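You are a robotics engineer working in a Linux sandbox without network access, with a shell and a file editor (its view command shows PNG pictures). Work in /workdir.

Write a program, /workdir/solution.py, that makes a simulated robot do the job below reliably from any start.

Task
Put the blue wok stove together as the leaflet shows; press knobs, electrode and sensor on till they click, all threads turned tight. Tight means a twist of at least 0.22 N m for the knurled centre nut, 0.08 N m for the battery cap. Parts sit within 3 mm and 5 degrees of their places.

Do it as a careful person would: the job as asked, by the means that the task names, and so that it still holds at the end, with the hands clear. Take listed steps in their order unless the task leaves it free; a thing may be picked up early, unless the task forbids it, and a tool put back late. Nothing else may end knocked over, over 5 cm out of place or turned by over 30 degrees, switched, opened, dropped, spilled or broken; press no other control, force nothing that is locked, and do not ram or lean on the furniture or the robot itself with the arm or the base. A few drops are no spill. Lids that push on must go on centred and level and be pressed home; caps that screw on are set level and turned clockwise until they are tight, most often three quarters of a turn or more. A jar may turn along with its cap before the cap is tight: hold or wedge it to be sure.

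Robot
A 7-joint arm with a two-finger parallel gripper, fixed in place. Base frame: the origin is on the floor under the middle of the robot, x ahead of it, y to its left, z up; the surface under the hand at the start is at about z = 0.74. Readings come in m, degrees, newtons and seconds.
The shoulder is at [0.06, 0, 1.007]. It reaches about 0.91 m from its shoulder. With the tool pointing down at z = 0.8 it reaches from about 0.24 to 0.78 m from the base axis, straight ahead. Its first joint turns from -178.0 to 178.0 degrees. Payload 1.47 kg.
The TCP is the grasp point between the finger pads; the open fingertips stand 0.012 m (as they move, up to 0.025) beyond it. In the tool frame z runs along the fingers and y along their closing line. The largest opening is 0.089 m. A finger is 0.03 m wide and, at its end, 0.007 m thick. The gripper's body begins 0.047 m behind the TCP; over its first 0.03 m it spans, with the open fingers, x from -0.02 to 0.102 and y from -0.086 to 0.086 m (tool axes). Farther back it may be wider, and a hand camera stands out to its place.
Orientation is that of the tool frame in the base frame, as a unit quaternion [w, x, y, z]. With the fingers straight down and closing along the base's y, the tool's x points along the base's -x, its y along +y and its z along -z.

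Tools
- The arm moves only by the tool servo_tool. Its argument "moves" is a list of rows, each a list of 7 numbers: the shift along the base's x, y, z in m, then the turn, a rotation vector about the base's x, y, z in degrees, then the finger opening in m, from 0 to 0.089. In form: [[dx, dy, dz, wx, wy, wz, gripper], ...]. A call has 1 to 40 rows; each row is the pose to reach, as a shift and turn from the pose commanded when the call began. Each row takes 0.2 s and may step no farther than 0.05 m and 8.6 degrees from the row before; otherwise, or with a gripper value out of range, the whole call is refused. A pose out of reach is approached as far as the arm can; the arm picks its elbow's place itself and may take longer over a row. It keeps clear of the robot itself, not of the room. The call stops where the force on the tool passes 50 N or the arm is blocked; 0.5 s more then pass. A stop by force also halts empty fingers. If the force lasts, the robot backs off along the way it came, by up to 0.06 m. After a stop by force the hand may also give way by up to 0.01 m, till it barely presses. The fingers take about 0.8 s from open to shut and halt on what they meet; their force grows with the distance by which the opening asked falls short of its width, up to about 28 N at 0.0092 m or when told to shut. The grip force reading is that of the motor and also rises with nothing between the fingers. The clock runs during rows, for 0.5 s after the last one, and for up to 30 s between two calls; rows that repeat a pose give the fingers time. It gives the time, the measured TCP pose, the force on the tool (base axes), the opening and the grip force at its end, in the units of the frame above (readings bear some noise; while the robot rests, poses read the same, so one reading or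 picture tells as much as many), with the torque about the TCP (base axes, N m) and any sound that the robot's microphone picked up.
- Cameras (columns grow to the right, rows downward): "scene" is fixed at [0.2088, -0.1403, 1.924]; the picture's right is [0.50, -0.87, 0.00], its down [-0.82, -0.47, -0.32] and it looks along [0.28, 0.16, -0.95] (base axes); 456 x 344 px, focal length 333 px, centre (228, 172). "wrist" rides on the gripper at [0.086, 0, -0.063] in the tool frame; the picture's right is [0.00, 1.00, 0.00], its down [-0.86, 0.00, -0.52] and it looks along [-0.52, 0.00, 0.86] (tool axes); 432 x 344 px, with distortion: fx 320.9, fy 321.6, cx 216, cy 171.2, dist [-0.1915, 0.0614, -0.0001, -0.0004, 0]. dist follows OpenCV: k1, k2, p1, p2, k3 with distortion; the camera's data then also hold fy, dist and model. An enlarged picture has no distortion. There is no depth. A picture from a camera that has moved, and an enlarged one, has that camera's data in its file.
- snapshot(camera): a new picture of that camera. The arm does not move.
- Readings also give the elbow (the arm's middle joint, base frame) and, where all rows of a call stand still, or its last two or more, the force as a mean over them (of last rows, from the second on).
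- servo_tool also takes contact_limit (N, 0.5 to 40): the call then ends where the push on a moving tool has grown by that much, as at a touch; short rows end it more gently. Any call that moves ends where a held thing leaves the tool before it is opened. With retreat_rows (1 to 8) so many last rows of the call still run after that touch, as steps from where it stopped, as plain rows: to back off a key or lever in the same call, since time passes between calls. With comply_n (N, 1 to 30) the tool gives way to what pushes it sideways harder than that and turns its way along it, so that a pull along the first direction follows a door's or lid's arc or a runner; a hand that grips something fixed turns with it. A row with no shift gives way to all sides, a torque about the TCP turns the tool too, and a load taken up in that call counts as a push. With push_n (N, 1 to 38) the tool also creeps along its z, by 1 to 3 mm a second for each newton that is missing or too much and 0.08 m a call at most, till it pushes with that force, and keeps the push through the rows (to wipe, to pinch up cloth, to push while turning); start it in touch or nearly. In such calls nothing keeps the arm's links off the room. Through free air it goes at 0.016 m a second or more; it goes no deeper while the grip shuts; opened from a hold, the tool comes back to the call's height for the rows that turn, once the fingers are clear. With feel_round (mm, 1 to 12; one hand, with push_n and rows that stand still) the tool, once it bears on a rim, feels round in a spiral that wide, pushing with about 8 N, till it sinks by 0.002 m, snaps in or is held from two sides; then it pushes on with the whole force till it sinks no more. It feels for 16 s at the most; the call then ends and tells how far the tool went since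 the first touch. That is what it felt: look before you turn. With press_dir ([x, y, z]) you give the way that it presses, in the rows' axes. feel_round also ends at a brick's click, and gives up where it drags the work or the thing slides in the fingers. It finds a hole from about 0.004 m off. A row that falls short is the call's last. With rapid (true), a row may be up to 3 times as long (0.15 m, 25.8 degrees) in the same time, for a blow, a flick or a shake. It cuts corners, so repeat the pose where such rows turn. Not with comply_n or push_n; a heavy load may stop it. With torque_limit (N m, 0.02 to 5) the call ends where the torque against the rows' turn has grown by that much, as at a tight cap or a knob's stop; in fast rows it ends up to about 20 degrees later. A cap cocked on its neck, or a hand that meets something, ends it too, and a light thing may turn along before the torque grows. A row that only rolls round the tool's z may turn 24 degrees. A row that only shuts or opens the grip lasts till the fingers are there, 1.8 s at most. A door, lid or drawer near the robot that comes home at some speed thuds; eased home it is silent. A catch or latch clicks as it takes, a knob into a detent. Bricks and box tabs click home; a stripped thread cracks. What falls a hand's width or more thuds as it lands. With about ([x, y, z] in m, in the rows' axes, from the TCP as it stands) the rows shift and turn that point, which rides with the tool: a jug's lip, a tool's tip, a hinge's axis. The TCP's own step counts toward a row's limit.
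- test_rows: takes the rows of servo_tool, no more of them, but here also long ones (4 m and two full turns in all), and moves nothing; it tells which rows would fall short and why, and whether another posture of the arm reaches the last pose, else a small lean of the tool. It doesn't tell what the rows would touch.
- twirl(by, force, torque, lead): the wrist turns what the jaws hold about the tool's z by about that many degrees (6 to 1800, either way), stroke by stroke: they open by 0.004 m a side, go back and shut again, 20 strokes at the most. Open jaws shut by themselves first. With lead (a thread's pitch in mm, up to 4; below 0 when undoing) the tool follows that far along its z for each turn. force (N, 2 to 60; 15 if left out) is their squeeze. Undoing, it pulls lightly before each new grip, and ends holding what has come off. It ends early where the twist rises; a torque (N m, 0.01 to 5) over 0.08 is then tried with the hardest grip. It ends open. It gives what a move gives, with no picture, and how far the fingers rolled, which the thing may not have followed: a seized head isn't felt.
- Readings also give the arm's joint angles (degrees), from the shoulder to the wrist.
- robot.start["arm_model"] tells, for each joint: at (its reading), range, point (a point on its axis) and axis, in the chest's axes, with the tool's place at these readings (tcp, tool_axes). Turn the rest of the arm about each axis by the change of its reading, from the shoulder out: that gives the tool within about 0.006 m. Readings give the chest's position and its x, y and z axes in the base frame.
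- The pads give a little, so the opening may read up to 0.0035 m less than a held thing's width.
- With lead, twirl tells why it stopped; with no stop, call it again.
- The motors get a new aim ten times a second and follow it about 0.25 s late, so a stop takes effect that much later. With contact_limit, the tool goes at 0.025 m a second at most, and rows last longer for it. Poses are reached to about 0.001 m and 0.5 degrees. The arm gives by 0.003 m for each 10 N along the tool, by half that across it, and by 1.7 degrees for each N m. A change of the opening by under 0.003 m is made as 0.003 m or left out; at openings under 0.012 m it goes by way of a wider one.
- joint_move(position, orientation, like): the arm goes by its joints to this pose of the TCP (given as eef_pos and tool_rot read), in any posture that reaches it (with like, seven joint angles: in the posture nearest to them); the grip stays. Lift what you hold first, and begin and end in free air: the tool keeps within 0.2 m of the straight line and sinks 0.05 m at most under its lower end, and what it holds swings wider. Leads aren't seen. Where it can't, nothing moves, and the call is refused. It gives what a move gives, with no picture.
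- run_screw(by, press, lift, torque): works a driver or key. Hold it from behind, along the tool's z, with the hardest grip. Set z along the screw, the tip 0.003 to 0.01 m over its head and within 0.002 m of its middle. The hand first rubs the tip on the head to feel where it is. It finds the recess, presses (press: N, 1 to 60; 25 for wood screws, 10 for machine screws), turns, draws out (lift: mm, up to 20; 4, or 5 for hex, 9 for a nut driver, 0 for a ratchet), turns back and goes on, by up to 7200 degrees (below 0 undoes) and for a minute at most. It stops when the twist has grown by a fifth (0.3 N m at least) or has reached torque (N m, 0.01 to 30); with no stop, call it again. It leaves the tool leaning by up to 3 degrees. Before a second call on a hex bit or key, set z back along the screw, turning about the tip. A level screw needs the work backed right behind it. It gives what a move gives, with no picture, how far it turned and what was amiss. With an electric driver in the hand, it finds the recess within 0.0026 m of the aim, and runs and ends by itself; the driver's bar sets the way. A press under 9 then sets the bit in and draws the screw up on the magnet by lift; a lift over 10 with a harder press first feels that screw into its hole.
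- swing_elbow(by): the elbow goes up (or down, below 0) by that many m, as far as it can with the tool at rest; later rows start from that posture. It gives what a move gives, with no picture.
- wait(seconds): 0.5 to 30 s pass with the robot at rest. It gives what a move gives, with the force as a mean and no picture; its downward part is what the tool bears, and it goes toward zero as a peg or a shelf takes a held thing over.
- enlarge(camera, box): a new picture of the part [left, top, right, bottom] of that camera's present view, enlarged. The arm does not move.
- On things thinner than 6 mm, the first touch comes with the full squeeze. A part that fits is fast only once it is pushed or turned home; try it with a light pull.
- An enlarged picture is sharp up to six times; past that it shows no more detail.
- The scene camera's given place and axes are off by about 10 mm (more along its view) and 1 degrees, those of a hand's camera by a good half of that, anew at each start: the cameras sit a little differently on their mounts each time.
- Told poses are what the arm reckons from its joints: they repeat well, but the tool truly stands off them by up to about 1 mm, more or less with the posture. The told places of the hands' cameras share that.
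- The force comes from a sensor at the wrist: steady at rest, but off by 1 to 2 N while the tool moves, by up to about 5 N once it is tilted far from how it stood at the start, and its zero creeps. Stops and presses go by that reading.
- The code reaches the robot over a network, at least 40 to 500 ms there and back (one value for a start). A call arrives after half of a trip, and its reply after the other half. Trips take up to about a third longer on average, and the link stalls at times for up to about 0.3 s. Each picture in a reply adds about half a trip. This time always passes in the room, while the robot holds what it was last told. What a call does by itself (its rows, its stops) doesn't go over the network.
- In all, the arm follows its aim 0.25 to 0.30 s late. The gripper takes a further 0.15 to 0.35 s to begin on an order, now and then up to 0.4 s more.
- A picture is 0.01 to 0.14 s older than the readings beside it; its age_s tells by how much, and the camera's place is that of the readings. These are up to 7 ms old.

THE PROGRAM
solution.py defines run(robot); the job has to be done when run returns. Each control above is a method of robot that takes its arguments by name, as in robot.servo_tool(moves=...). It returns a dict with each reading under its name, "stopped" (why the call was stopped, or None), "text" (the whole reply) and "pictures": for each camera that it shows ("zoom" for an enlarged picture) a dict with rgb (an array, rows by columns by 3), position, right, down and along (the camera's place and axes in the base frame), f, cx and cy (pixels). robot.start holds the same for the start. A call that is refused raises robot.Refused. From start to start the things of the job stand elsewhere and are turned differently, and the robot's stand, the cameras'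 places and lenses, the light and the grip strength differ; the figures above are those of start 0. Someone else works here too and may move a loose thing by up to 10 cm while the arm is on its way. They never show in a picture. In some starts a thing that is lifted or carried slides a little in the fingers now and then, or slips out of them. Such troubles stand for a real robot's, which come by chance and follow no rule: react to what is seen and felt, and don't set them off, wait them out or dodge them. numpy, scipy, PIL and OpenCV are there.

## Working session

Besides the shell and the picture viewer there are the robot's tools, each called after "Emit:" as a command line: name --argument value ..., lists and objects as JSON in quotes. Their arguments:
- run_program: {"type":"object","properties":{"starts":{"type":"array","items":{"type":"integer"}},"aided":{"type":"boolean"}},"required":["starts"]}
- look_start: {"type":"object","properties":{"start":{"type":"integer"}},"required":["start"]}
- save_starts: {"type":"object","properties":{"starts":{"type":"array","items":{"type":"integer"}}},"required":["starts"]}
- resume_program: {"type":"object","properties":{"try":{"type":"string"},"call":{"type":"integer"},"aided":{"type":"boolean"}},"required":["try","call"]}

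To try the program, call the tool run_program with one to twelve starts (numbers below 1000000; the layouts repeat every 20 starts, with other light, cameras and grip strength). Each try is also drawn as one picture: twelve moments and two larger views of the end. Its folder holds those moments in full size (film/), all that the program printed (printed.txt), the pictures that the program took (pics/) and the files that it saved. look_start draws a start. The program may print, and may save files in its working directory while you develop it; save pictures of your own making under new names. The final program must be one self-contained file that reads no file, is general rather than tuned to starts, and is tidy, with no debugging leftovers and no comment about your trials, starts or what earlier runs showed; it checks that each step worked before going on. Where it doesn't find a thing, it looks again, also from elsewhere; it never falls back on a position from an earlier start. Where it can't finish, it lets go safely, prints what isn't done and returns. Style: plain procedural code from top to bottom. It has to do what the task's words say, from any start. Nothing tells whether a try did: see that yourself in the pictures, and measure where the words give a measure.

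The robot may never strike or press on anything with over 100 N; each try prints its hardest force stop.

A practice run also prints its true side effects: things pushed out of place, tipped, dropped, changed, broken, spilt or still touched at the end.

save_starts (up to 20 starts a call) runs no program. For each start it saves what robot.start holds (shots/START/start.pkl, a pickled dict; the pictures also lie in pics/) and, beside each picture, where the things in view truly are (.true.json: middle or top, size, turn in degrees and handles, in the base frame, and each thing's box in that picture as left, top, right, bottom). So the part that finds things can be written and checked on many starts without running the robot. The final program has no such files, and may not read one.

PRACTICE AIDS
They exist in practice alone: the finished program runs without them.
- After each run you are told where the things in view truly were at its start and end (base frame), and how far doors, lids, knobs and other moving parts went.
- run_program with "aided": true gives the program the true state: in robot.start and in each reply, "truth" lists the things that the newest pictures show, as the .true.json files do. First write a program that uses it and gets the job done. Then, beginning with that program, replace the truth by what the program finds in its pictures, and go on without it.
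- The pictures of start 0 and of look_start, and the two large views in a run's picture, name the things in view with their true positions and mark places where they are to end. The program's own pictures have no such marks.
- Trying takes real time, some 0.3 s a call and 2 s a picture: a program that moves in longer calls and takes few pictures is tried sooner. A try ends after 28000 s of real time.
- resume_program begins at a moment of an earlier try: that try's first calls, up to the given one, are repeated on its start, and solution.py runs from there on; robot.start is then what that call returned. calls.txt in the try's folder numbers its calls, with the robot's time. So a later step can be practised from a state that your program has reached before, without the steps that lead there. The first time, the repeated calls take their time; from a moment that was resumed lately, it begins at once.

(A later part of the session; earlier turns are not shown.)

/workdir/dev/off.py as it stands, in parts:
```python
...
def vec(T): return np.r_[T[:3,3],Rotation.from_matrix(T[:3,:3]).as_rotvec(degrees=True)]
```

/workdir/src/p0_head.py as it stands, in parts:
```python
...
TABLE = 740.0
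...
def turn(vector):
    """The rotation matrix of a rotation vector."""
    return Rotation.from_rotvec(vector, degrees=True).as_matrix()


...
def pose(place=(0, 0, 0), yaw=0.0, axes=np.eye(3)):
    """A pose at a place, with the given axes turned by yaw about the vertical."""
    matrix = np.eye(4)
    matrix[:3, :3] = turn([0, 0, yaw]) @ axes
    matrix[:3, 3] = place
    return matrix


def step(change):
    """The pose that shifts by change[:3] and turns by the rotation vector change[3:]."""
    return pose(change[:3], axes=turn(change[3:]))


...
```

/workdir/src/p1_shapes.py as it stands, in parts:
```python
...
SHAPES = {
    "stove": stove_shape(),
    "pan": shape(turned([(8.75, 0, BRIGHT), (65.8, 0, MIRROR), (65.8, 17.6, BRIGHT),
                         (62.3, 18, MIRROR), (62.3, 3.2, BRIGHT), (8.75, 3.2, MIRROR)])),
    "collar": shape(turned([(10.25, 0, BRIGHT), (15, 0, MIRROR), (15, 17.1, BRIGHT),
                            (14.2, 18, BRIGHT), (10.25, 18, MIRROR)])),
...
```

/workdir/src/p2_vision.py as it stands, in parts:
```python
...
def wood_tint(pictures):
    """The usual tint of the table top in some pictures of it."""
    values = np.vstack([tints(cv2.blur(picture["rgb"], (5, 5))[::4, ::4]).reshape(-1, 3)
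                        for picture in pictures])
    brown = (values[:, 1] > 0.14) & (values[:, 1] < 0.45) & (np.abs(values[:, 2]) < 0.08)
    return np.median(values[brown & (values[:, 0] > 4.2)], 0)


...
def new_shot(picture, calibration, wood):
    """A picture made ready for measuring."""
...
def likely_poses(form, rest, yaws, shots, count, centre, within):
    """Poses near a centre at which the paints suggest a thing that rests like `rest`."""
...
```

Emit:
run_program --starts '[60,61,62,63,64,65,66,67,68,69,70,71]' --aided true

```text
start 60: the program did not end by itself; ended at 868 s after 471 calls; force stops 0; side effects: none; picture: runs/028_start60/film.png
truly, at the start (base frame, m): wok stove body middle [0.534, 0.03, 0.792], turned -90.0 degrees; drip pan middle [0.425, 0.277, 0.749], turned -9.0 degrees; air collar middle [0.546, 0.216, 0.749], turned -117.0 degrees; burner body middle [0.652, -0.185, 0.754], turned -91.0 degrees; large flame ring middle [0.417, 0.441, 0.753], turned 102.0 degrees; small flame ring middle [0.668, 0.218, 0.75], turned -83.0 degrees; burner cap middle [0.45, -0.138, 0.748], turned 16.0 degrees; wind shield middle [0.689, 0.395, 0.77], turned 23.0 degrees; igniter battery middle [0.553, -0.138, 0.765], turned -33.0 degrees; pan support middle [0.644, -0.34, 0.803], turned -15.0 degrees; pan support middle [0.635, -0.375, 0.803], turned -15.0 degrees; pan support middle [0.625, -0.409, 0.803], turned -15.0 degrees; pan support middle [0.616, -0.444, 0.803], turned -15.0 degrees; knurled centre nut middle [0.543, -0.247, 0.75], turned -177.0 degrees; battery cap middle [0.523, -0.339, 0.757], turned 107.0 degrees; valve knob middle [0.452, -0.453, 0.751], turned 56.0 degrees
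truly, at the end (base frame, m): wok stove body middle [0.534, 0.03, 0.792], turned -90.0 degrees; drip pan middle [0.56, 0.03, 0.795], turned -28.0 degrees; burner body middle [0.56, 0.03, 0.821], turned -71.0 degrees; large flame ring middle [0.56, 0.03, 0.832], turned 9.0 degrees; small flame ring middle [0.56, 0.03, 0.833], turned -107.0 degrees; burner cap middle [0.56, 0.03, 0.857], turned 81.0 degrees; wind shield middle [0.56, 0.03, 0.81], turned -1.0 degrees; igniter battery middle [0.405, -0.056, 0.805], turned -18.0 degrees; pan support middle [0.628, 0.099, 0.831], turned 45.0 degrees; pan support middle [0.628, -0.038, 0.831], turned -45.0 degrees; pan support middle [0.492, 0.098, 0.831], turned 135.0 degrees; pan support middle [0.491, -0.038, 0.831], turned -135.0 degrees; knurled centre nut middle [0.56, 0.03, 0.845], turned 120.0 degrees; flame sensor middle [0.56, -0.048, 0.82], turned -135.0 degrees; battery cap middle [0.536, -0.289, 0.757], turned 96.0 degrees; valve knob middle [0.346, -0.223, 0.751], turned 158.0 degrees

start 61: the program ran to its end; ended at 1256 s after 594 calls; force stops 0; side effects: none; picture: runs/028_start61/film.png
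truly, at the start (base frame, m): wok stove body middle [0.502, -0.011, 0.792], turned -89.0 degrees; drip pan middle [0.414, 0.239, 0.749], turned -100.0 degrees; air collar middle [0.583, 0.144, 0.749], turned -2.0 degrees; burner body middle [0.563, -0.237, 0.754], turned -75.0 degrees; large flame ring middle [0.416, 0.408, 0.753], turned -91.0 degrees; small flame ring middle [0.71, 0.167, 0.75], turned -104.0 degrees; burner cap middle [0.567, -0.475, 0.748], turned -67.0 degrees; wind shield middle [0.617, 0.33, 0.77], turned -90.0 degrees; igniter battery middle [0.586, -0.39, 0.765], turned 166.0 degrees; pan support middle [0.759, -0.366, 0.803], turned -28.0 degrees; pan support middle [0.742, -0.398, 0.803], turned -28.0 degrees; pan support middle [0.725, -0.43, 0.803], turned -28.0 degrees; pan support middle [0.708, -0.462, 0.803], turned -28.0 degrees; knurled centre nut middle [0.355, -0.34, 0.75], turned -165.0 degrees; spark electrode middle [0.419, -0.323, 0.776], turned -77.0 degrees; flame sensor middle [0.431, -0.372, 0.776], turned -77.0 degrees
truly, at the end (base frame, m): wok stove body middle [0.502, -0.011, 0.792], turned -89.0 degrees; drip pan middle [0.528, -0.01, 0.795], turned -150.0 degrees; burner body middle [0.528, -0.01, 0.821], turned -50.0 degrees; large flame ring middle [0.529, -0.011, 0.832], turned -95.0 degrees; small flame ring middle [0.529, -0.011, 0.833], turned -118.0 degrees; burner cap middle [0.529, -0.011, 0.857], turned -21.0 degrees; wind shield middle [0.529, -0.009, 0.81], turned -136.0 degrees; pan support middle [0.595, 0.059, 0.831], turned 46.0 degrees; pan support middle [0.598, -0.079, 0.831], turned -44.0 degrees; pan support middle [0.458, 0.057, 0.831], turned 136.0 degrees; pan support middle [0.461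, -0.081, 0.831], turned -134.0 degrees; spark electrode middle [0.527, 0.067, 0.82], turned 56.0 degrees; flame sensor middle [0.53, -0.089, 0.82], turned -119.0 degrees; battery cap middle [0.375, -0.099, 0.821], turned 75.0 degrees; valve knob middle [0.373, 0.016, 0.797], turned 22.0 degrees; valve knob middle [0.372, 0.072, 0.797], turned -179.0 degrees
The stove is put together.

start 62: the program ran to its end; ended at 1133 s after 597 calls; force stops 0; side effects: none; picture: runs/028_start62/film.png
truly, at the start (base frame, m): wok stove body middle [0.45, -0.35, 0.792], turned -139.0 degrees; drip pan middle [0.512, -0.09, 0.749], turned -141.0 degrees; air collar middle [0.649, -0.3, 0.749], turned 51.0 degrees; burner body middle [0.347, -0.573, 0.754], turned -136.0 degrees; large flame ring middle [0.688, 0.072, 0.753], turned 36.0 degrees; small flame ring middle [0.593, -0.227, 0.75], turned -141.0 degrees; burner cap middle [0.128, -0.535, 0.748], turned 72.0 degrees; wind shield middle [0.757, -0.146, 0.77], turned 54.0 degrees; igniter battery middle [0.115, -0.644, 0.765], turned -47.0 degrees; pan support middle [0.319, -0.68, 0.803], turned -45.0 degrees; pan support middle [0.294, -0.705, 0.803], turned -45.0 degrees; pan support middle [0.268, -0.731, 0.803], turned -45.0 degrees; pan support middle [0.242, -0.756, 0.803], turned -45.0 degrees; knurled centre nut middle [0.034, -0.578, 0.75], turned 23.0 degrees; spark electrode middle [0.214, -0.385, 0.776], turned -134.0 degrees; flame sensor middle [0.18, -0.421, 0.776], turned -134.0 degrees
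truly, at the end (base frame, m): wok stove body middle [0.45, -0.35, 0.792], turned -139.0 degrees; drip pan middle [0.467, -0.37, 0.795], turned -160.0 degrees; burner body middle [0.468, -0.371, 0.821], turned -118.0 degrees; large flame ring middle [0.468, -0.37, 0.832], turned -13.0 degrees; small flame ring middle [0.467, -0.371, 0.833], turned -160.0 degrees; burner cap middle [0.468, -0.37, 0.857], turned 118.0 degrees; wind shield middle [0.468, -0.369, 0.81], turned 5.0 degrees; pan support middle [0.564, -0.378, 0.831], turned -4.0 degrees; pan support middle [0.461, -0.466, 0.831], turned -94.0 degrees; pan support middle [0.475, -0.274, 0.831], turned 86.0 degrees; pan support middle [0.371, -0.362, 0.831], turned 176.0 degrees; spark electrode middle [0.526, -0.319, 0.82], turned -24.0 degrees; flame sensor middle [0.408, -0.421, 0.82], turned 161.0 degrees; battery cap middle [0.301, -0.309, 0.821], turned 20.0 degrees; valve knob middle [0.431, -0.197, 0.797], turned 28.0 degrees; valve knob middle [0.346, -0.27, 0.797], turned -172.0 degrees
The stove is put together.

start 63: the program ran to its end; ended at 1455 s after 636 calls; force stops 0; side effects: none; picture: runs/028_start63/film.png
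truly, at the start (base frame, m): wok stove body middle [0.524, 0.022, 0.792], turned -91.0 degrees; drip pan middle [0.426, 0.228, 0.749], turned -90.0 degrees; air collar middle [0.536, 0.182, 0.749], turned -29.0 degrees; burner body middle [0.602, -0.19, 0.754], turned -79.0 degrees; large flame ring middle [0.399, 0.415, 0.753], turned 73.0 degrees; small flame ring middle [0.745, 0.196, 0.75], turned -65.0 degrees; burner cap middle [0.793, -0.224, 0.748], turned 2.0 degrees; wind shield middle [0.635, 0.384, 0.77], turned 161.0 degrees; igniter battery middle [0.743, -0.274, 0.765], turned -174.0 degrees; pan support middle [0.618, -0.294, 0.803], turned -2.0 degrees; pan support middle [0.617, -0.33, 0.803], turned -2.0 degrees; pan support middle [0.616, -0.366, 0.803], turned -2.0 degrees; pan support middle [0.614, -0.402, 0.803], turned -2.0 degrees; knurled centre nut middle [0.367, -0.155, 0.75], turned 8.0 degrees; spark electrode middle [0.488, -0.28, 0.776], turned -99.0 degrees; flame sensor middle [0.48, -0.33, 0.776], turned -99.0 degrees
truly, at the end (base frame, m): wok stove body middle [0.524, 0.022, 0.792], turned -91.0 degrees; drip pan middle [0.55, 0.021, 0.795], turned -107.0 degrees; burner body middle [0.55, 0.022, 0.821], turned -56.0 degrees; large flame ring middle [0.55, 0.023, 0.832], turned -10.0 degrees; small flame ring middle [0.551, 0.023, 0.833], turned -116.0 degrees; burner cap middle [0.551, 0.022, 0.857], turned 6.0 degrees; wind shield middle [0.551, 0.022, 0.81], turned 109.0 degrees; pan support middle [0.62, 0.089, 0.831], turned 44.0 degrees; pan support middle [0.617, -0.048, 0.831], turned -46.0 degrees; pan support middle [0.483, 0.091, 0.831], turned 134.0 degrees; pan support middle [0.481, -0.045, 0.831], turned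 -136.0 degrees; spark electrode middle [0.552, 0.1, 0.82], turned 24.0 degrees; flame sensor middle [0.549, -0.056, 0.82], turned -152.0 degrees; battery cap middle [0.394, -0.061, 0.821], turned 110.0 degrees; valve knob middle [0.397, 0.11, 0.797], turned 76.0 degrees; valve knob middle [0.395, -0.002, 0.797], turned 148.0 degrees
The stove is put together.

start 64: the program ran to its end; ended at 1158 s after 617 calls; force stops 0; side effects: none; picture: runs/028_start64/film.png
truly, at the start (base frame, m): wok stove body middle [0.401, -0.296, 0.792], turned -133.0 degrees; drip pan middle [0.466, -0.056, 0.749], turned 129.0 degrees; air collar middle [0.563, -0.211, 0.749], turned 122.0 degrees; burner body middle [0.266, -0.464, 0.754], turned 138.0 degrees; large flame ring middle [0.655, 0.13, 0.753], turned -60.0 degrees; small flame ring middle [0.643, -0.094, 0.75], turned 38.0 degrees; burner cap middle [0.36, -0.541, 0.748], turned 32.0 degrees; wind shield middle [0.835, -0.169, 0.77], turned -48.0 degrees; igniter battery middle [0.331, -0.689, 0.765], turned 9.0 degrees; pan support middle [0.219, -0.564, 0.803], turned -47.0 degrees; pan support middle [0.193, -0.589, 0.803], turned -47.0 degrees; pan support middle [0.166, -0.613, 0.803], turned -47.0 degrees; pan support middle [0.14, -0.638, 0.803], turned -47.0 degrees; knurled centre nut middle [0.084, -0.552, 0.75], turned 108.0 degrees; battery cap middle [0.227, -0.36, 0.757], turned 9.0 degrees; valve knob middle [0.327, -0.075, 0.751], turned 39.0 degrees
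truly, at the end (base frame, m): wok stove body middle [0.401, -0.296, 0.792], turned -133.0 degrees; drip pan middle [0.42, -0.314, 0.795], turned 112.0 degrees; burner body middle [0.42, -0.314, 0.821], turned 160.0 degrees; large flame ring middle [0.421, -0.313, 0.832], turned -165.0 degrees; small flame ring middle [0.42, -0.313, 0.833], turned 41.0 degrees; burner cap middle [0.421, -0.314, 0.857], turned 50.0 degrees; wind shield middle [0.42, -0.313, 0.81], turned -16.0 degrees; pan support middle [0.517, -0.31, 0.831], turned 2.0 degrees; pan support middle [0.324, -0.317, 0.831], turned -178.0 degrees; pan support middle [0.416, -0.217, 0.831], turned 92.0 degrees; pan support middle [0.424, -0.41, 0.831], turned -88.0 degrees; spark electrode middle [0.473, -0.256, 0.82], turned 2.0 degrees; flame sensor middle [0.368, -0.371, 0.82], turned -173.0 degrees; battery cap middle [0.248, -0.272, 0.821], turned 123.0 degrees; valve knob middle [0.326, -0.187, 0.797], turned -34.0 degrees; valve knob middle [0.288, -0.228, 0.797], turned 155.0 degrees
The stove is put together.

start 65: the program ran to its end; ended at 1194 s after 604 calls; force stops 0; side effects: none; picture: runs/028_start65/film.png
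truly, at the start (base frame, m): wok stove body middle [0.484, 0.03, 0.792], turned -90.0 degrees; drip pan middle [0.363, 0.255, 0.749], turned -87.0 degrees; air collar middle [0.492, 0.243, 0.749], turned 53.0 degrees; burner body middle [0.564, -0.192, 0.754], turned -166.0 degrees; large flame ring middle [0.352, 0.486, 0.753], turned 96.0 degrees; small flame ring middle [0.558, 0.259, 0.75], turned 92.0 degrees; burner cap middle [0.44, -0.153, 0.748], turned -173.0 degrees; wind shield middle [0.601, 0.478, 0.77], turned 120.0 degrees; igniter battery middle [0.773, -0.303, 0.765], turned 152.0 degrees; pan support middle [0.546, -0.355, 0.803], turned -8.0 degrees; pan support middle [0.541, -0.391, 0.803], turned -8.0 degrees; pan support middle [0.536, -0.426, 0.803], turned -8.0 degrees; pan support middle [0.531, -0.462, 0.803], turned -8.0 degrees; knurled centre nut middle [0.407, -0.422, 0.75], turned 28.0 degrees; spark electrode middle [0.4, -0.265, 0.776], turned -90.0 degrees; flame sensor middle [0.4, -0.315, 0.776], turned -90.0 degrees
truly, at the end (base frame, m): wok stove body middle [0.484, 0.03, 0.792], turned -90.0 degrees; drip pan middle [0.51, 0.03, 0.795], turned -111.0 degrees; burner body middle [0.511, 0.03, 0.821], turned -147.0 degrees; large flame ring middle [0.509, 0.029, 0.832], turned 17.0 degrees; small flame ring middle [0.51, 0.029, 0.833], turned 87.0 degrees; burner cap middle [0.509, 0.03, 0.857], turned -148.0 degrees; wind shield middle [0.509, 0.029, 0.81], turned 73.0 degrees; pan support middle [0.578, 0.099, 0.831], turned 45.0 degrees; pan support middle [0.578, -0.038, 0.831], turned -45.0 degrees; pan support middle [0.442, 0.098, 0.831], turned 135.0 degrees; pan support middle [0.441, -0.038, 0.831], turned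 -135.0 degrees; spark electrode middle [0.51, 0.108, 0.82], turned 40.0 degrees; flame sensor middle [0.51, -0.048, 0.82], turned -135.0 degrees; battery cap middle [0.355, -0.056, 0.821], turned 121.0 degrees; valve knob middle [0.355, 0.059, 0.797], turned 14.0 degrees; valve knob middle [0.355, 0.003, 0.797], turned -106.0 degrees
The stove is put together.

start 66: the program ran to its end; ended at 1140 s after 601 calls; force stops 0; side effects: none; picture: runs/028_start66/film.png
truly, at the start (base frame, m): wok stove body middle [0.465, -0.284, 0.792], turned -141.0 degrees; drip pan middle [0.521, 0.002, 0.749], turned -131.0 degrees; air collar middle [0.61, -0.078, 0.749], turned -127.0 degrees; burner body middle [0.317, -0.482, 0.754], turned -145.0 degrees; large flame ring middle [0.681, 0.116, 0.753], turned -153.0 degrees; small flame ring middle [0.633, -0.173, 0.75], turned -101.0 degrees; burner cap middle [0.284, -0.153, 0.748], turned -130.0 degrees; wind shield middle [0.82, -0.095, 0.77], turned -114.0 degrees; igniter battery middle [0.285, -0.342, 0.765], turned 122.0 degrees; pan support middle [0.284, -0.612, 0.803], turned -60.0 degrees; pan support middle [0.253, -0.63, 0.803], turned -60.0 degrees; pan support middle [0.222, -0.648, 0.803], turned -60.0 degrees; pan support middle [0.191, -0.666, 0.803], turned -60.0 degrees; knurled centre nut middle [0.227, -0.21, 0.75], turned -130.0 degrees; spark electrode middle [0.167, -0.399, 0.776], turned -141.0 degrees; flame sensor middle [0.129, -0.431, 0.776], turned -141.0 degrees
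truly, at the end (base frame, m): wok stove body middle [0.465, -0.284, 0.792], turned -141.0 degrees; drip pan middle [0.48, -0.304, 0.795], turned -168.0 degrees; burner body middle [0.482, -0.304, 0.821], turned -121.0 degrees; large flame ring middle [0.481, -0.303, 0.832], turned 161.0 degrees; small flame ring middle [0.481, -0.304, 0.833], turned -142.0 degrees; burner cap middle [0.481, -0.304, 0.857], turned -133.0 degrees; wind shield middle [0.481, -0.304, 0.81], turned -85.0 degrees; pan support middle [0.577, -0.315, 0.831], turned -6.0 degrees; pan support middle [0.47, -0.4, 0.831], turned -96.0 degrees; pan support middle [0.492, -0.208, 0.831], turned 84.0 degrees; pan support middle [0.385, -0.293, 0.831], turned 174.0 degrees; spark electrode middle [0.542, -0.255, 0.82], turned -27.0 degrees; flame sensor middle [0.42, -0.352, 0.82], turned -22.0 degrees; battery cap middle [0.317, -0.236, 0.821], turned -83.0 degrees; valve knob middle [0.451, -0.13, 0.797], turned -179.0 degrees; valve knob middle [0.363, -0.2, 0.797], turned -81.0 degrees
The stove is put together.

start 67: the program ran to its end; ended at 1241 s after 602 calls; force stops 0; side effects: none; picture: runs/028_start67/film.png
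truly, at the start (base frame, m): wok stove body middle [0.455, 0.032, 0.792], turned -89.0 degrees; drip pan middle [0.344, 0.257, 0.749], turned -102.0 degrees; air collar middle [0.52, 0.2, 0.749], turned 27.0 degrees; burner body middle [0.552, -0.195, 0.754], turned -78.0 degrees; large flame ring middle [0.357, 0.502, 0.753], turned -164.0 degrees; small flame ring middle [0.664, 0.215, 0.75], turned 6.0 degrees; burner cap middle [0.446, -0.413, 0.748], turned -136.0 degrees; wind shield middle [0.557, 0.417, 0.77], turned -96.0 degrees; igniter battery middle [0.712, -0.352, 0.765], turned -124.0 degrees; pan support middle [0.555, -0.35, 0.803], turned 18.0 degrees; pan support middle [0.566, -0.384, 0.803], turned 18.0 degrees; pan support middle [0.577, -0.418, 0.803], turned 18.0 degrees; pan support middle [0.589, -0.453, 0.803], turned 18.0 degrees; knurled centre nut middle [0.377, -0.435, 0.75], turned 126.0 degrees; spark electrode middle [0.421, -0.219, 0.776], turned -94.0 degrees; battery cap middle [0.333, -0.361, 0.757], turned 79.0 degrees
truly, at the end (base frame, m): wok stove body middle [0.454, 0.032, 0.792], turned -89.0 degrees; drip pan middle [0.48, 0.032, 0.795], turned -126.0 degrees; burner body middle [0.481, 0.033, 0.821], turned -53.0 degrees; large flame ring middle [0.481, 0.032, 0.832], turned 121.0 degrees; small flame ring middle [0.48, 0.032, 0.833], turned -104.0 degrees; burner cap middle [0.481, 0.033, 0.857], turned -35.0 degrees; wind shield middle [0.481, 0.033, 0.81], turned -149.0 degrees; pan support middle [0.547, 0.102, 0.831], turned 46.0 degrees; pan support middle [0.55, -0.035, 0.831], turned -44.0 degrees; pan support middle [0.411, 0.1, 0.831], turned 136.0 degrees; pan support middle [0.414, -0.037, 0.831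], turned -134.0 degrees; spark electrode middle [0.479, 0.11, 0.82], turned 25.0 degrees; flame sensor middle [0.482, -0.046, 0.82], turned -144.0 degrees; battery cap middle [0.327, -0.057, 0.821], turned -176.0 degrees; valve knob middle [0.324, 0.114, 0.797], turned 133.0 degrees; valve knob middle [0.325, 0.058, 0.797], turned -44.0 degrees
The stove is put together.

start 68: the program ran to its end; ended at 1178 s after 637 calls; force stops 0; side effects: none; picture: runs/028_start68/film.png
truly, at the start (base frame, m): wok stove body middle [0.399, -0.286, 0.792], turned -135.0 degrees; drip pan middle [0.507, -0.081, 0.749], turned -139.0 degrees; air collar middle [0.489, 0.051, 0.749], turned 135.0 degrees; burner body middle [0.307, -0.49, 0.754], turned -143.0 degrees; large flame ring middle [0.616, 0.126, 0.753], turned -93.0 degrees; small flame ring middle [0.573, -0.22, 0.75], turned -132.0 degrees; burner cap middle [0.324, -0.714, 0.748], turned 167.0 degrees; wind shield middle [0.77, -0.128, 0.77], turned 31.0 degrees; pan support middle [0.2, -0.546, 0.803], turned -38.0 degrees; pan support middle [0.178, -0.574, 0.803], turned -38.0 degrees; pan support middle [0.156, -0.602, 0.803], turned -38.0 degrees; pan support middle [0.134, -0.631, 0.803], turned -38.0 degrees; knurled centre nut middle [0.022, -0.671, 0.75], turned -115.0 degrees; battery cap middle [-0.001, -0.599, 0.757], turned -53.0 degrees; valve knob middle [0.216, -0.349, 0.751], turned 74.0 degrees; valve knob middle [0.137, -0.423, 0.751], turned -39.0 degrees
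truly, at the end (base frame, m): wok stove body middle [0.399, -0.286, 0.792], turned -135.0 degrees; drip pan middle [0.417, -0.304, 0.795], turned -160.0 degrees; burner body middle [0.417, -0.305, 0.821], turned -119.0 degrees; large flame ring middle [0.417, -0.304, 0.832], turned 152.0 degrees; small flame ring middle [0.417, -0.304, 0.833], turned 164.0 degrees; burner cap middle [0.417, -0.304, 0.857], turned -162.0 degrees; wind shield middle [0.418, -0.302, 0.81], turned -10.0 degrees; pan support middle [0.514, -0.304, 0.831], turned 0.0 degrees; pan support middle [0.417, -0.401, 0.831], turned -90.0 degrees; pan support middle [0.417, -0.207, 0.831], turned 90.0 degrees; pan support middle [0.321, -0.304, 0.831], turned 180.0 degrees; spark electrode middle [0.472, -0.249, 0.82], turned 40.0 degrees; flame sensor middle [0.362, -0.359, 0.82], turned -140.0 degrees; battery cap middle [0.247, -0.255, 0.821], turned 46.0 degrees; valve knob middle [0.368, -0.134, 0.797], turned 128.0 degrees; valve knob middle [0.289, -0.213, 0.797], turned 47.0 degrees
The stove is put together.

start 69: the program ran to its end; ended at 1139 s after 593 calls; force stops 0; side effects: none; picture: runs/028_start69/film.png
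truly, at the start (base frame, m): wok stove body middle [0.525, 0.074, 0.792], turned -89.0 degrees; drip pan middle [0.415, 0.311, 0.749], turned -82.0 degrees; air collar middle [0.66, 0.241, 0.749], turned 76.0 degrees; burner body middle [0.662, -0.135, 0.754], turned -2.0 degrees; large flame ring middle [0.434, 0.479, 0.753], turned 108.0 degrees; small flame ring middle [0.574, 0.249, 0.75], turned 109.0 degrees; burner cap middle [0.496, -0.171, 0.748], turned 51.0 degrees; wind shield middle [0.673, 0.454, 0.77], turned -19.0 degrees; igniter battery middle [0.373, -0.1, 0.765], turned -117.0 degrees; pan support middle [0.663, -0.282, 0.803], turned 11.0 degrees; pan support middle [0.67, -0.317, 0.803], turned 11.0 degrees; pan support middle [0.677, -0.353, 0.803], turned 11.0 degrees; pan support middle [0.684, -0.388, 0.803], turned 11.0 degrees; knurled centre nut middle [0.398, -0.403, 0.75], turned -66.0 degrees; spark electrode middle [0.552, -0.264, 0.776], turned -88.0 degrees; flame sensor middle [0.554, -0.313, 0.776], turned -88.0 degrees
truly, at the end (base frame, m): wok stove body middle [0.525, 0.074, 0.792], turned -89.0 degrees; drip pan middle [0.55, 0.075, 0.795], turned -106.0 degrees; burner body middle [0.551, 0.074, 0.821], turned 24.0 degrees; large flame ring middle [0.551, 0.075, 0.832], turned 69.0 degrees; small flame ring middle [0.552, 0.074, 0.833], turned 70.0 degrees; burner cap middle [0.551, 0.075, 0.857], turned 83.0 degrees; wind shield middle [0.552, 0.075, 0.81], turned -34.0 degrees; pan support middle [0.619, 0.144, 0.831], turned 46.0 degrees; pan support middle [0.62, 0.007, 0.831], turned -44.0 degrees; pan support middle [0.482, 0.142, 0.831], turned 136.0 degrees; pan support middle [0.484, 0.005, 0.831], turned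 -134.0 degrees; spark electrode middle [0.55, 0.153, 0.82], turned 51.0 degrees; flame sensor middle [0.552, -0.003, 0.82], turned 35.0 degrees; battery cap middle [0.397, -0.013, 0.821], turned 172.0 degrees; valve knob middle [0.396, 0.046, 0.797], turned 46.0 degrees; valve knob middle [0.396, 0.102, 0.797], turned -118.0 degrees
The stove is put together.

start 70: the program ran to its end; ended at 1800 s after 1049 calls; force stops 0; side effects: none; picture: runs/028_start70/film.png
truly, at the start (base frame, m): wok stove body middle [0.478, 0.135, 0.792], turned -91.0 degrees; drip pan middle [0.425, 0.374, 0.749], turned -112.0 degrees; air collar middle [0.342, 0.494, 0.749], turned 2.0 degrees; burner body middle [0.536, -0.076, 0.754], turned -92.0 degrees; large flame ring middle [0.387, 0.635, 0.753], turned -86.0 degrees; small flame ring middle [0.606, 0.317, 0.75], turned -42.0 degrees; burner cap middle [0.399, -0.031, 0.748], turned 17.0 degrees; wind shield middle [0.718, 0.52, 0.77], turned -136.0 degrees; igniter battery middle [0.347, -0.104, 0.765], turned -62.0 degrees; pan support middle [0.693, -0.202, 0.803], turned -22.0 degrees; pan support middle [0.679, -0.235, 0.803], turned -22.0 degrees; pan support middle [0.665, -0.268, 0.803], turned -22.0 degrees; pan support middle [0.652, -0.302, 0.803], turned -22.0 degrees; knurled centre nut middle [0.418, -0.287, 0.75], turned -164.0 degrees; spark electrode middle [0.529, -0.18, 0.776], turned -107.0 degrees; flame sensor middle [0.515, -0.227, 0.776], turned -107.0 degrees
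truly, at the end (base frame, m): wok stove body middle [0.478, 0.135, 0.792], turned -91.0 degrees; drip pan middle [0.504, 0.134, 0.795], turned -142.0 degrees; burner body middle [0.505, 0.134, 0.821], turned -61.0 degrees; large flame ring middle [0.505, 0.134, 0.832], turned -146.0 degrees; small flame ring middle [0.505, 0.134, 0.833], turned -48.0 degrees; burner cap middle [0.505, 0.135, 0.857], turned 101.0 degrees; wind shield middle [0.504, 0.133, 0.81], turned -96.0 degrees; pan support middle [0.437, 0.204, 0.831], turned 134.0 degrees; pan support middle [0.574, 0.201, 0.831], turned 44.0 degrees; pan support middle [0.571, 0.065, 0.831], turned -46.0 degrees; pan support middle [0.435, 0.067, 0.831], turned -136.0 degrees; spark electrode middle [0.506, 0.212, 0.82], turned 4.0 degrees; flame sensor middle [0.503, 0.056, 0.82], turned 9.0 degrees; battery cap middle [0.348, 0.051, 0.821], turned 177.0 degrees; valve knob middle [0.351, 0.222, 0.797], turned -126.0 degrees; valve knob middle [0.35, 0.166, 0.797], turned 172.0 degrees
The stove is put together.

start 71: the program ran to its end; ended at 1324 s after 675 calls; force stops 0; side effects: none; picture: runs/028_start71/film.png
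truly, at the start (base frame, m): wok stove body middle [0.434, -0.321, 0.792], turned -135.0 degrees; drip pan middle [0.527, -0.114, 0.749], turned -140.0 degrees; air collar middle [0.413, -0.082, 0.749], turned 131.0 degrees; burner body middle [0.399, -0.714, 0.754], turned -40.0 degrees; large flame ring middle [0.654, 0.115, 0.753], turned 38.0 degrees; small flame ring middle [0.613, -0.214, 0.75], turned -140.0 degrees; burner cap middle [0.256, -0.381, 0.748], turned -104.0 degrees; wind shield middle [0.787, -0.15, 0.77], turned -132.0 degrees; pan support middle [0.257, -0.612, 0.803], turned -45.0 degrees; pan support middle [0.232, -0.638, 0.803], turned -45.0 degrees; pan support middle [0.206, -0.663, 0.803], turned -45.0 degrees; pan support middle [0.181, -0.689, 0.803], turned -45.0 degrees; knurled centre nut middle [0.126, -0.756, 0.75], turned 39.0 degrees; spark electrode middle [0.126, -0.389, 0.776], turned -117.0 degrees; battery cap middle [0.176, -0.495, 0.757], turned 81.0 degrees; valve knob middle [0.356, -0.554, 0.751], turned -140.0 degrees
truly, at the end (base frame, m): wok stove body middle [0.434, -0.321, 0.792], turned -135.0 degrees; drip pan middle [0.452, -0.339, 0.795], turned -155.0 degrees; burner body middle [0.452, -0.339, 0.821], turned -17.0 degrees; large flame ring middle [0.453, -0.34, 0.832], turned -4.0 degrees; small flame ring middle [0.453, -0.339, 0.833], turned 164.0 degrees; burner cap middle [0.452, -0.339, 0.857], turned -39.0 degrees; wind shield middle [0.453, -0.341, 0.81], turned -156.0 degrees; pan support middle [0.549, -0.339, 0.831], turned 0.0 degrees; pan support middle [0.452, -0.436, 0.831], turned -90.0 degrees; pan support middle [0.453, -0.243, 0.831], turned 90.0 degrees; pan support middle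 [0.356, -0.34, 0.831], turned -180.0 degrees; spark electrode middle [0.508, -0.284, 0.82], turned 10.0 degrees; flame sensor middle [0.397, -0.395, 0.82], turned -171.0 degrees; battery cap middle [0.282, -0.291, 0.821], turned 160.0 degrees; valve knob middle [0.324, -0.249, 0.797], turned -75.0 degrees; valve knob middle [0.363, -0.209, 0.797], turned 81.0 degrees
The stove is put together.
```

```bash
cd /workdir; ls runs/028_start60; cat runs/028_start60/printed.txt | tail -20; tail -12 runs/028_start60/trace.txt | cut -c1-200; tail -5 runs/028_start60/replies.txt | cut -c1-200; tail -4 runs/028_start60/calls.txt | cut -c1-200; ls -la --time-style=full-iso runs/028_start60/*.txt runs/028_start6[12]/trace.txt runs/028_start70/trace.txt
```

```text
calls.txt
film
film.png
pics
printed.txt
replies.txt
solution.py
trace.txt
   travel at 246 7
  stove [-0.14  0.36 -0.03] 0.63 3.26
  slide [ 0.26  0.13 -0.24 -0.12 -0.21  0.03] 0.57 0.56 TRUE [ 0.28  0.58 -0.05] tilt 0 z [94, 144]
  lowered [0. 0. 0.] [ 0.37 -0.16] 0.3 [0.3 0.4 0.9]
  stove [ 0.23  0.21 -0.01] 0.58 3.46
  ended [ 1.47 -0.34  1.68] 0.6 0.66 TRUE [-1.89  1.   -1.43] tilt 0 z [40, 90]
== battery cap 858.3
  plan battery cap [0.0, 0.0, 0.0, 181.0, 234.0, 15.9, 10.6] 4.6
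   travel at 201 10
  hover [3.06 4.02 0.  ] 0.0 TRUE [10.07 47.33  0.  ] tilt 0 z [0, 34]
  LOST battery cap [ 522.91 -340.35  740.  ] [(array([ 536., -289.,   17.]), 'tilt', 0)]
  found battery cap [(array([ 536.05, -289.57,    0.  ]), 0.46)]
856.8 set_opening<let_go<fasten<fit_part [408.2 -57.  101.9] -190 [0.3, 0.5, 0.1] [-0.08, 0.02, -0.03] 20.0 
858.3 let_go<fasten<fit_part [408.5 -57.  141.3] -190 [0.4, 0.3, -0.1] [-0.06, 0.04, -0.03] 20.0 
863.2 travel<take_hold<grasp<fit_part [ 522.3 -341.    83.4] -215 [0.2, 0.6, -0.1] [-0.09, 0.01, -0.03] 43.2 
865.9 rise_clear<locate<fit_part<<genexpr> [ 522.7 -339.7  329.6] -215 [0.3, 0.6, -0.6] [-0.09, 0.03, -0.04] 87.6 
867.4 swing<from_above<shots_over<locate<fit_part [ 489.7 -315.8  421. ] -217 [0.6, 0.5, -0.6] [-0.08, 0.02, -0.07] 87.6 
468 867.5 s enlarge
469 867.6 s enlarge
470 867.7 s enlarge
471 867.9 s enlarge
-rw-r--r-- 1 agent agent 10187 1970-01-01 00:00:00.000000000 +0000 runs/028_start60/calls.txt
-rw-r--r-- 1 agent agent     0 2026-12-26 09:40:50.208710784 +0000 runs/028_start60/printed.txt
-rw-r--r-- 1 agent agent 40002 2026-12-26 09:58:49.552351366 +0000 runs/028_start60/replies.txt
-rw-r--r-- 1 agent agent 12408 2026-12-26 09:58:52.408351471 +0000 runs/028_start60/trace.txt
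-rw-r--r-- 1 agent agent 14086 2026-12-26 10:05:36.946763958 +0000 runs/028_start61/trace.txt
-rw-r--r-- 1 agent agent 14219 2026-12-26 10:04:36.434963275 +0000 runs/028_start62/trace.txt
-rw-r--r-- 1 agent agent 23641 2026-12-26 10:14:59.492863868 +0000 runs/028_start70/trace.txt
```

```bash
cd /workdir && N=14 python3 dev/sum.py 028 | cut -c1-1100
```

```text
# 028_start60    found battery cap [(array([ 536.05, -289.57,    0.  ]), 0.46)]
   pan: slide [0.0, -0.2, 4.1, 0.6, -1.0, 0.0] [0.72, 0.76] T[-0.9, 0.6, -1.8, 1.0]
   large ring: slide [0.3, -0.1, 4.2, 1.1, 0.1, 0.0] [0.49, 0.72] T[-0.4, 0.8, 0.9, 1.0]
   shield: stopped: stopped in row 7: the held thing left the tool; the commanded pose is now the measured one [-0.2 0.2 -0.3] | LOST shield [690.09 394.56 776.5] [(([688., 394., 30.]), 'tilt', 0)] | found shield [(([688.55, 393.28, 0.]), 0.73)] | PLAN
   support 3: ended [1.55 0.72 1.95] 0.5 0.74 TRUE [-1.07 -0.33 -2.3] tilt 0 z [40, 143]
   battery: ended [1.47 -0.34 1.68] 0.6 0.66 TRUE [-1.89 1. -1.43] tilt 0 z [40, 90]
   battery cap: hover [3.06 4.02 0.] 0.0 TRUE [10.07 47.33 0.] tilt 0 z [0, 34] | LOST battery cap [522.91 -340.35 740.] [(([536., -289., 17.]), 'tilt', 0)] | found battery cap [(([536.05, -289.57, 0.]), 0.46)]
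# 028_start61 The stove is put together. END 1255.3 cpu 70
   support 2: low[-1.0, 0.0] h35.0 | low[-4.0, 0.0] h35.0 | low[2.0, 0.0] h9.4
   support 4: side [-1.8 1.89 2.1] 0.4 0.59 TRUE [0.8 -1.89 -2.45] tilt 0 z [12, 115] | NOT ARRIVED [0.03 -0.81 -0.05 -0.64 -0.12 0.23] [-7.8, 3.5, 6.5, 116.9, -19.1, 78.9, 140.0]
   battery: ended [2.31 -1.01 1.84] 0.2 0.72 TRUE [-1.31 1.62 -1.59] tilt 0 z [40, 90]
   knob 3: FINAL collar:? knob 3:[-0.5, 56.3, -0.9]/0
# 028_start62 The stove is put together. END 1133.0 cpu 70
   burner: hover [-3.38 -4.76 0.] 0.0 TRUE [62.48 -12.9 0.] tilt 0 z [0, 28] | LOST burner [346.94 -573.34 740.] [(([406., -591., 14.]), 'tilt', 0)] | found burner [(([405.68, -591.53, 0.]), 0.87)] | PLAN
   battery: ended [0.83 -1.67 1.96] 0.1 0.63 TRUE [-1.85 2.19 -1.71] tilt 0 z [40, 90]
   knob 3: FINAL collar:? knob 2:[-41.9, -36.7, -0.9]/0
# 028_start63 The stove is put together. END 1453.2 cpu 78
   large ring: stopped: stopped in row 7: the held thing left the tool; the commanded pose is now the measured one [0.1 -0.9 -0.3] | LOST large ring [400.78 416.74 771.6] [(([400., 416., 13.]), 'tilt', 0)] | found large ring [(([401.55, 417.06, 0.]), 0.94)] | PLAN | stopped: stopped in row 4: the held thing left the tool; the commanded pose is now the measured one [0.5 -0.6 -0.4] | INTERRUPTED [-359.69 -243.8 33.6 0.12 -0.03 -80.7] 0.0 | LOST large ring [401.12 417.49 844.58] [(([386., 421., 13.]), 'tilt', 0)] | found large ring [(([387.13, 422. , 0.]), 0.94)] | PLAN
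   battery cap: PLAN None | PLAN | PLAN
   knob 3: FINAL collar:? knob 2:[-0.5, -55.3, -0.9]/0
# 028_start64 The stove is put together. END 1157.4 cpu 73
   large ring: slide [0.4, 0.1, 2.6, 0.6, 0.0, -0.0] [0.71, 0.71] T[-0.4, -0.4, -0.6, 1.0]
   electrode: slide [0.3, 0.1, -0.2, 0.0, -0.3, 0.0] [0.22, 0.21] T[-0.3, -2.3, 0.5, 1.0]
   support 2: stopped: stopped in row 7: the held thing left the tool; the commanded pose is now the measured one [0.2 -0.2 -0.4] | LOST support 2 [206.85 -599.27 786.9] [(([517., -310., 91.]), 'tilt', 0), (([192., -588., 63.]), 'tilt', 0), (([167., -613., 63.]), 'tilt', 0), (([140., -638., 63.]), 'ti | found support 2 [152.53 -647.9 -46.71] 0.72 | PLAN | low[-1.0, 0.0] h23.4
   support 4: side [-3.71 3.43 13.81] 0.6 0.03 TRUE [54.58 45.94 -14.16] tilt 0 z [12, 115] | LOST support 4 [149.2 -645.62 766.] [(([517., -310., 91.]), 'tilt', 0), (([192., -587., 63.]), 'tilt', 0), (([416., -217., 91.]), 'tilt', 0), (([424., -410., 91.]), 'tilt | found support 4 [203.18 -596.9 -46.83] 0.48 | PLAN | side [0.65 -2.3 1.87] 1.3 0.72 TRUE [-0.37 -0.02 -2.22] tilt 0 z [12, 115]
   battery: ended [0.99 -0.94 2.14] 0.1 0.6 TRUE [-2.24 0.69 -1.89] tilt 0 z [40, 90]
   knob 3: FINAL nut:? battery:?
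# 028_start65 The stove is put together. END 1193.5 cpu 70
   large ring: slide [1.6, 0.3, 7.7, 0.4, 0.4, 0.0] [0.05, 0.51] T[0.0, 0.5, -4.0, 3.0]
   shield: slide [0.7, 0.2, 2.1, -1.0, -0.3, 0.2] [0.77, 0.77] T[0.2, 0.1, -0.4, 1.0]
   support 1: low[-1.0, 0.0] h30.8 | low[-4.0, 0.0] h30.8 | low[2.0, 0.0] h5.0
   knob 3: slide [-0.8, 0.4, -6.3, -0.0, -10.3, -0.1] [0.0, 0.41] T[0, 0, 0, 0] | low[0.0, 0.0] h11.9 | slide [2.1, -0.4, -1.8, 0.1, 9.8, 0.0] [0.42, 0.55] T[0, 0, 0, 0] | FINAL collar:? knob 1:[0.1, -55.9, -0.9]/0
# 028_start66 The stove is put together. END 1139.3 cpu 69
   large ring: slide [1.5, -0.8, -0.9, -0.8, -10.4, -0.1] [0.17, 0.3] T[-3.4, -0.7, -21.6, 13.0] | low[0.0, 0.0] h12.4 | slide [-1.7, 0.8, 10.2, 1.5, 3.0, 0.2] [0.68, 0.81] T[-0.6, 1.8, -0.2, 3.0]
   support 2: ended [1.09 0.59 1.92] 0.9 0.7 TRUE [-1.89 0.62 -2.27] tilt 0 z [40, 143]
   battery: ended [1.45 -1.82 2.43] 0.3 0.61 TRUE [-2.83 3.1 -2.18] tilt 0 z [40, 90]
   knob 3: FINAL collar:? knob 2:[43.9, 35.1, -0.9]/0
# 028_start67 The stove is put together. END 1240.4 cpu 72
   collar: hover [-3.39 -1.02 0.] 0.0 TRUE [94.07 41.9 0.] tilt 0 z [0, 18] | LOST collar [521.36 200.12 740.] [(([612., 241., 9.]), 'tilt', 0)] | found collar [(([612.77, 239.88, 0.]), 0.83)] | PLAN
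   nut: slide [-0.7, 0.1, 5.4, 0.0, -1.1, -0.0] [0.11, 0.36] T[-1.0, 0.8, 0.7, 0.0]
   support 1: low[-1.0, 0.0] h16.1
   support 2: side [0.16 -0.86 1.76] 0.7 0.69 TRUE [-1.01 2.42 -2.11] tilt 0 z [12, 115]
   support 4: side [0.19 2.26 -0.21] 1.1 0.67 TRUE [-1.06 -0.18 -0.14] tilt 0 z [12, 115]
   battery: ended [1.43 -0.96 2.97] 0.4 0.66 TRUE [-2.36 0.78 -2.72] tilt 0 z [40, 90]
   knob 3: FINAL nut:?
# 028_start68 The stove is put together. END 1177.5 cpu 74
   nut: stopped: stopped in row 6: the held thing left the tool; the commanded pose is now the measured one [0.2 -0.1 0.3] | LOST nut [22.48 -671.98 769.2] [(([23., -670., 10.]), 'tilt', 0)] | found nut [(([22.59, -671.52, 0.]), 0.91)] | PLAN
   support 2: low[-1.0, 0.0] h32.1 | low[-4.0, 0.0] h32.2 | low[2.0, 0.0] h6.8 | ended [0.64 2.55 0.92] 3.5 0.74 TRUE [-1.22 0.76 -1.27] tilt 3 z [37, 145] | PLAN
   knob 3: FINAL collar:? nut:? shield:[0.7, 2.4, 0.0]/0 battery:?
# 028_start69 The stove is put together. END 1138.4 cpu 70
   battery: ended [1.98 0.35 1.82] 0.1 0.64 TRUE [-1.61 -1.22 -1.57] tilt 0 z [40, 90]
   knob 3: FINAL collar:? knob 1:[1.1, -55.4, -0.9]/0
# 028_start70 The stove is put together. END 1799.8 cpu 91
   shield: ended [0.07 -0.07 3.3] 0.6 0.77 TRUE [0.33 0.12 -3.3] tilt 0 z [40, 100] | PLAN | hover [2.57 1.39 -0.] 0.7 TRUE [-2.27 -1.22 -3.3] tilt 0 z [40, 100] | slide [-0.0, -0.3, 1.4, -1.1, 0.4, -0.1] [0.72, 0.73] T[-2.4, -1.6, -0.9, 1.0] | low[0.0, 0.0] h23.0 | slide [0.2, -0.0, 0.1, 0.2, -2.9, 0.0] [0.7, 0.7] T[-3.0, -2.1, -0.9, 4.0] | low[0.0, 0.0] h22.0 | slide [0.1, 0.0, 0.0, 0.3, -1.9, 0.1] [0.73, 0.74] T[-2.7, -2.0, -0.8, 3.0] | low[-1.2, -0.6] h24.0 | slide [0.2, -0.0, 0.1, 0.2, -1.0, 0.0] [0.71, 0.71] T[-2.9, -1.5, -2.0, 2.0] | low[1.2, 0.6] h22.5 | slide [0.2, 0.0, -0.0, 0.2, -2.0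, 0.1] [0.7, 0.69] T[-3.3, -1.7, -2.1, 3.0] | low[0.6, -1.2] h23.1 | slide [0.2, 0.0, -0.1, 0.2, -1.8, 0.0] [0.65, 0.64] T[-2.7, -1.8, -1.4, 3.0]
   knob 3: FINAL collar:? knob 3:[1.5, 55.6, -0.9]/0
# 028_start71 The stove is put together. END 1323.1 cpu 98
   pan: slide [-0.0, 0.0, 3.4, 0.3, 0.1, -0.0] [0.7, 0.7] T[-1.1, 0.3, 0.2, 1.0]
   burner: slide [-1.1, -0.1, 4.1, -0.1, -1.6, -0.0] [0.74, 0.74] T[-1.0, 0.9, 0.7, 2.0]
   nut: PLAN None | PLAN | PLAN
   small ring: stopped: stopped in row 5: the held thing left the tool; the commanded pose is now the measured one [0.1 -0.2 0.] | INTERRUPTED [-79.88 -188.25 21.45 0.03 0.43 -55.17] 1.2 | LOST small ring [615.22 -215.03 856.9] [(([615., -207., 10.]), 'tilt', 0)] | found small ring [(([616.24, -206.96, 0.]), 0.91)] | PLAN
   support 1: ended [-1.03 -1.1 1.76] 1.2 0.71 TRUE [-0.22 2.25 -2.11] tilt 0 z [40, 143]
   support 3: low[-1.0, 0.0] h29.9 | low[-4.0, 0.0] h30.3 | low[2.0, 0.0] h5.0 | ended [-0.3 -1.8 -0.89] 2.8 0.72 TRUE [-0.92 0.54 0.54] tilt 3 z [37, 145] | PLAN | stove [-0.12 -0.15 -0.01] 0.37 1.38
   knob 3: FINAL nut:? battery:?
```

```bash
cd /workdir && ls runs/028_start60/pics | tail -10; cat runs/028_start60/pics/$(ls runs/028_start60/pics | grep json | tail -1) | head -c 600; echo; grep calibrated runs/028_start60/trace.txt; free -g; nproc; cat /sys/fs/cgroup/memory.max /sys/fs/cgroup/memory.events 2>/dev/null; dmesg 2>/dev/null | tail -5; ulimit -a | grep -E "mem|cpu|stack"
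```

```text
511_scene.json
511_scene.png
514_zoom.json
514_zoom.png
515_zoom.json
515_zoom.png
516_zoom.json
516_zoom.png
517_zoom.json
517_zoom.png
{"position": [0.5222, -0.3406, 1.26], "right": [-0.596, -0.803, -0.0003], "down": [-0.803, 0.596, -0.0036], "along": [0.003, -0.0019, -1.0], "f": 528.0, "cx": 23.8, "cy": 17.7, "age_s": 0.089}
calibrated [-7.38 -5.97 -6.37  0.06  0.07  0.2 ] [-7.27 -6.32 -6.19  0.01  0.06  0.22] [560.3   29.02 740.     0.     0.    -0.03] [0.75]
               total        used        free      shared  buff/cache   available
Mem:               3           0           3           0           0           3
Swap:              0           0           0
2
max locked memory           (kbytes, -l) 8192
max memory size             (kbytes, -m) unlimited
stack size                  (kbytes, -s) 8192
cpu time                   (seconds, -t) unlimited
virtual memory              (kbytes, -v) unlimited
```

```bash
cd /workdir && cat > tmp/rep60.py <<'EOF'
exec(open('/workdir/dev/off.py').read())
import json,resource
from PIL import Image
rss=lambda: resource.getrusage(resource.RUSAGE_SELF).ru_maxrss//1024
print('base',rss())
pics=[]
for n in range(514,518):
    p=json.load(open(f'runs/028_start60/pics/{n}_zoom.json')); p['rgb']=np.array(Image.open(f'runs/028_start60/pics/{n}_zoom.png').convert('RGB')); p['opening']=87.6; pics.append(p)
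cal=step([-7.27,-6.32,-6.19,0.01,0.06,0.22]); wood=wood_tint(pics)
shots=[new_shot(p,cal,wood) for p in pics]
print('shots',rss())
t=time.time()
name='battery cap'
rest=pose((0, 0, TABLE + SHAPES[name].radius), axes=turn([0, 90, 0]))
g=likely_poses(SHAPES['lying '+name],rest,np.arange(0,360,8),shots,4,np.array([60.,0,1007]),850)
print([vec(x)[:2] for x in g],rss(),time.time()-t)
EOF
python3 tmp/rep60.py; grep -l "log.pkl" dev/*.py; cat dev/kept.py
```

```text
base 107
shots 144
[array([ 533.05, -273.26]), array([ 322.63, -392.47]), array([ 328.96, -156.81]), array([ 309.05, -302.74])] 748 3.3387999534606934
dev/kept.py
dev/lib0.py
dev/m1.py
dev/m2.py
dev/m4.py
dev/m5.py
dev/m6.py
dev/m7.py
dev/m8.py
dev/mont.py
dev/off.py
# usage: kept.py rundir out cols scale pattern|idx...
exec(open('/workdir/dev/off.py').read())
import re
L=pickle.load(open(glob.glob('/workdir/runs/'+sys.argv[1]+'*/log.pkl')[0],'rb')); sc=float(sys.argv[4]); ims=[]
def shot_of(i):
    p=L['pictures'][i]; z=new_shot(p,p['cal'],p['wood'] if p['wood'] is not None else np.array([4.7,.26,0])); z.rgb=p['rgb']; return z
for a in sys.argv[5:]:
    if re.fullmatch(r'\d+(-\d+)?',a):
        r=list(map(int,a.split('-'))); items=[(i,'',[]) for i in range(r[0],min(r[-1]+1,len(L['pictures'])))]
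    else: items=[k for k in L['kept'] if re.search(a,k[1])]
    for i,label,things in items:
        z=shot_of(i); im=draw(z,[(SHAPES[k],T) for k,T in things],sc)
        cv2.putText(im,f'{i} {label}',(3,15),0,0.5,(0,255,255),1); ims.append(im)
mont(ims,int(sys.argv[3]),sys.argv[2])
```

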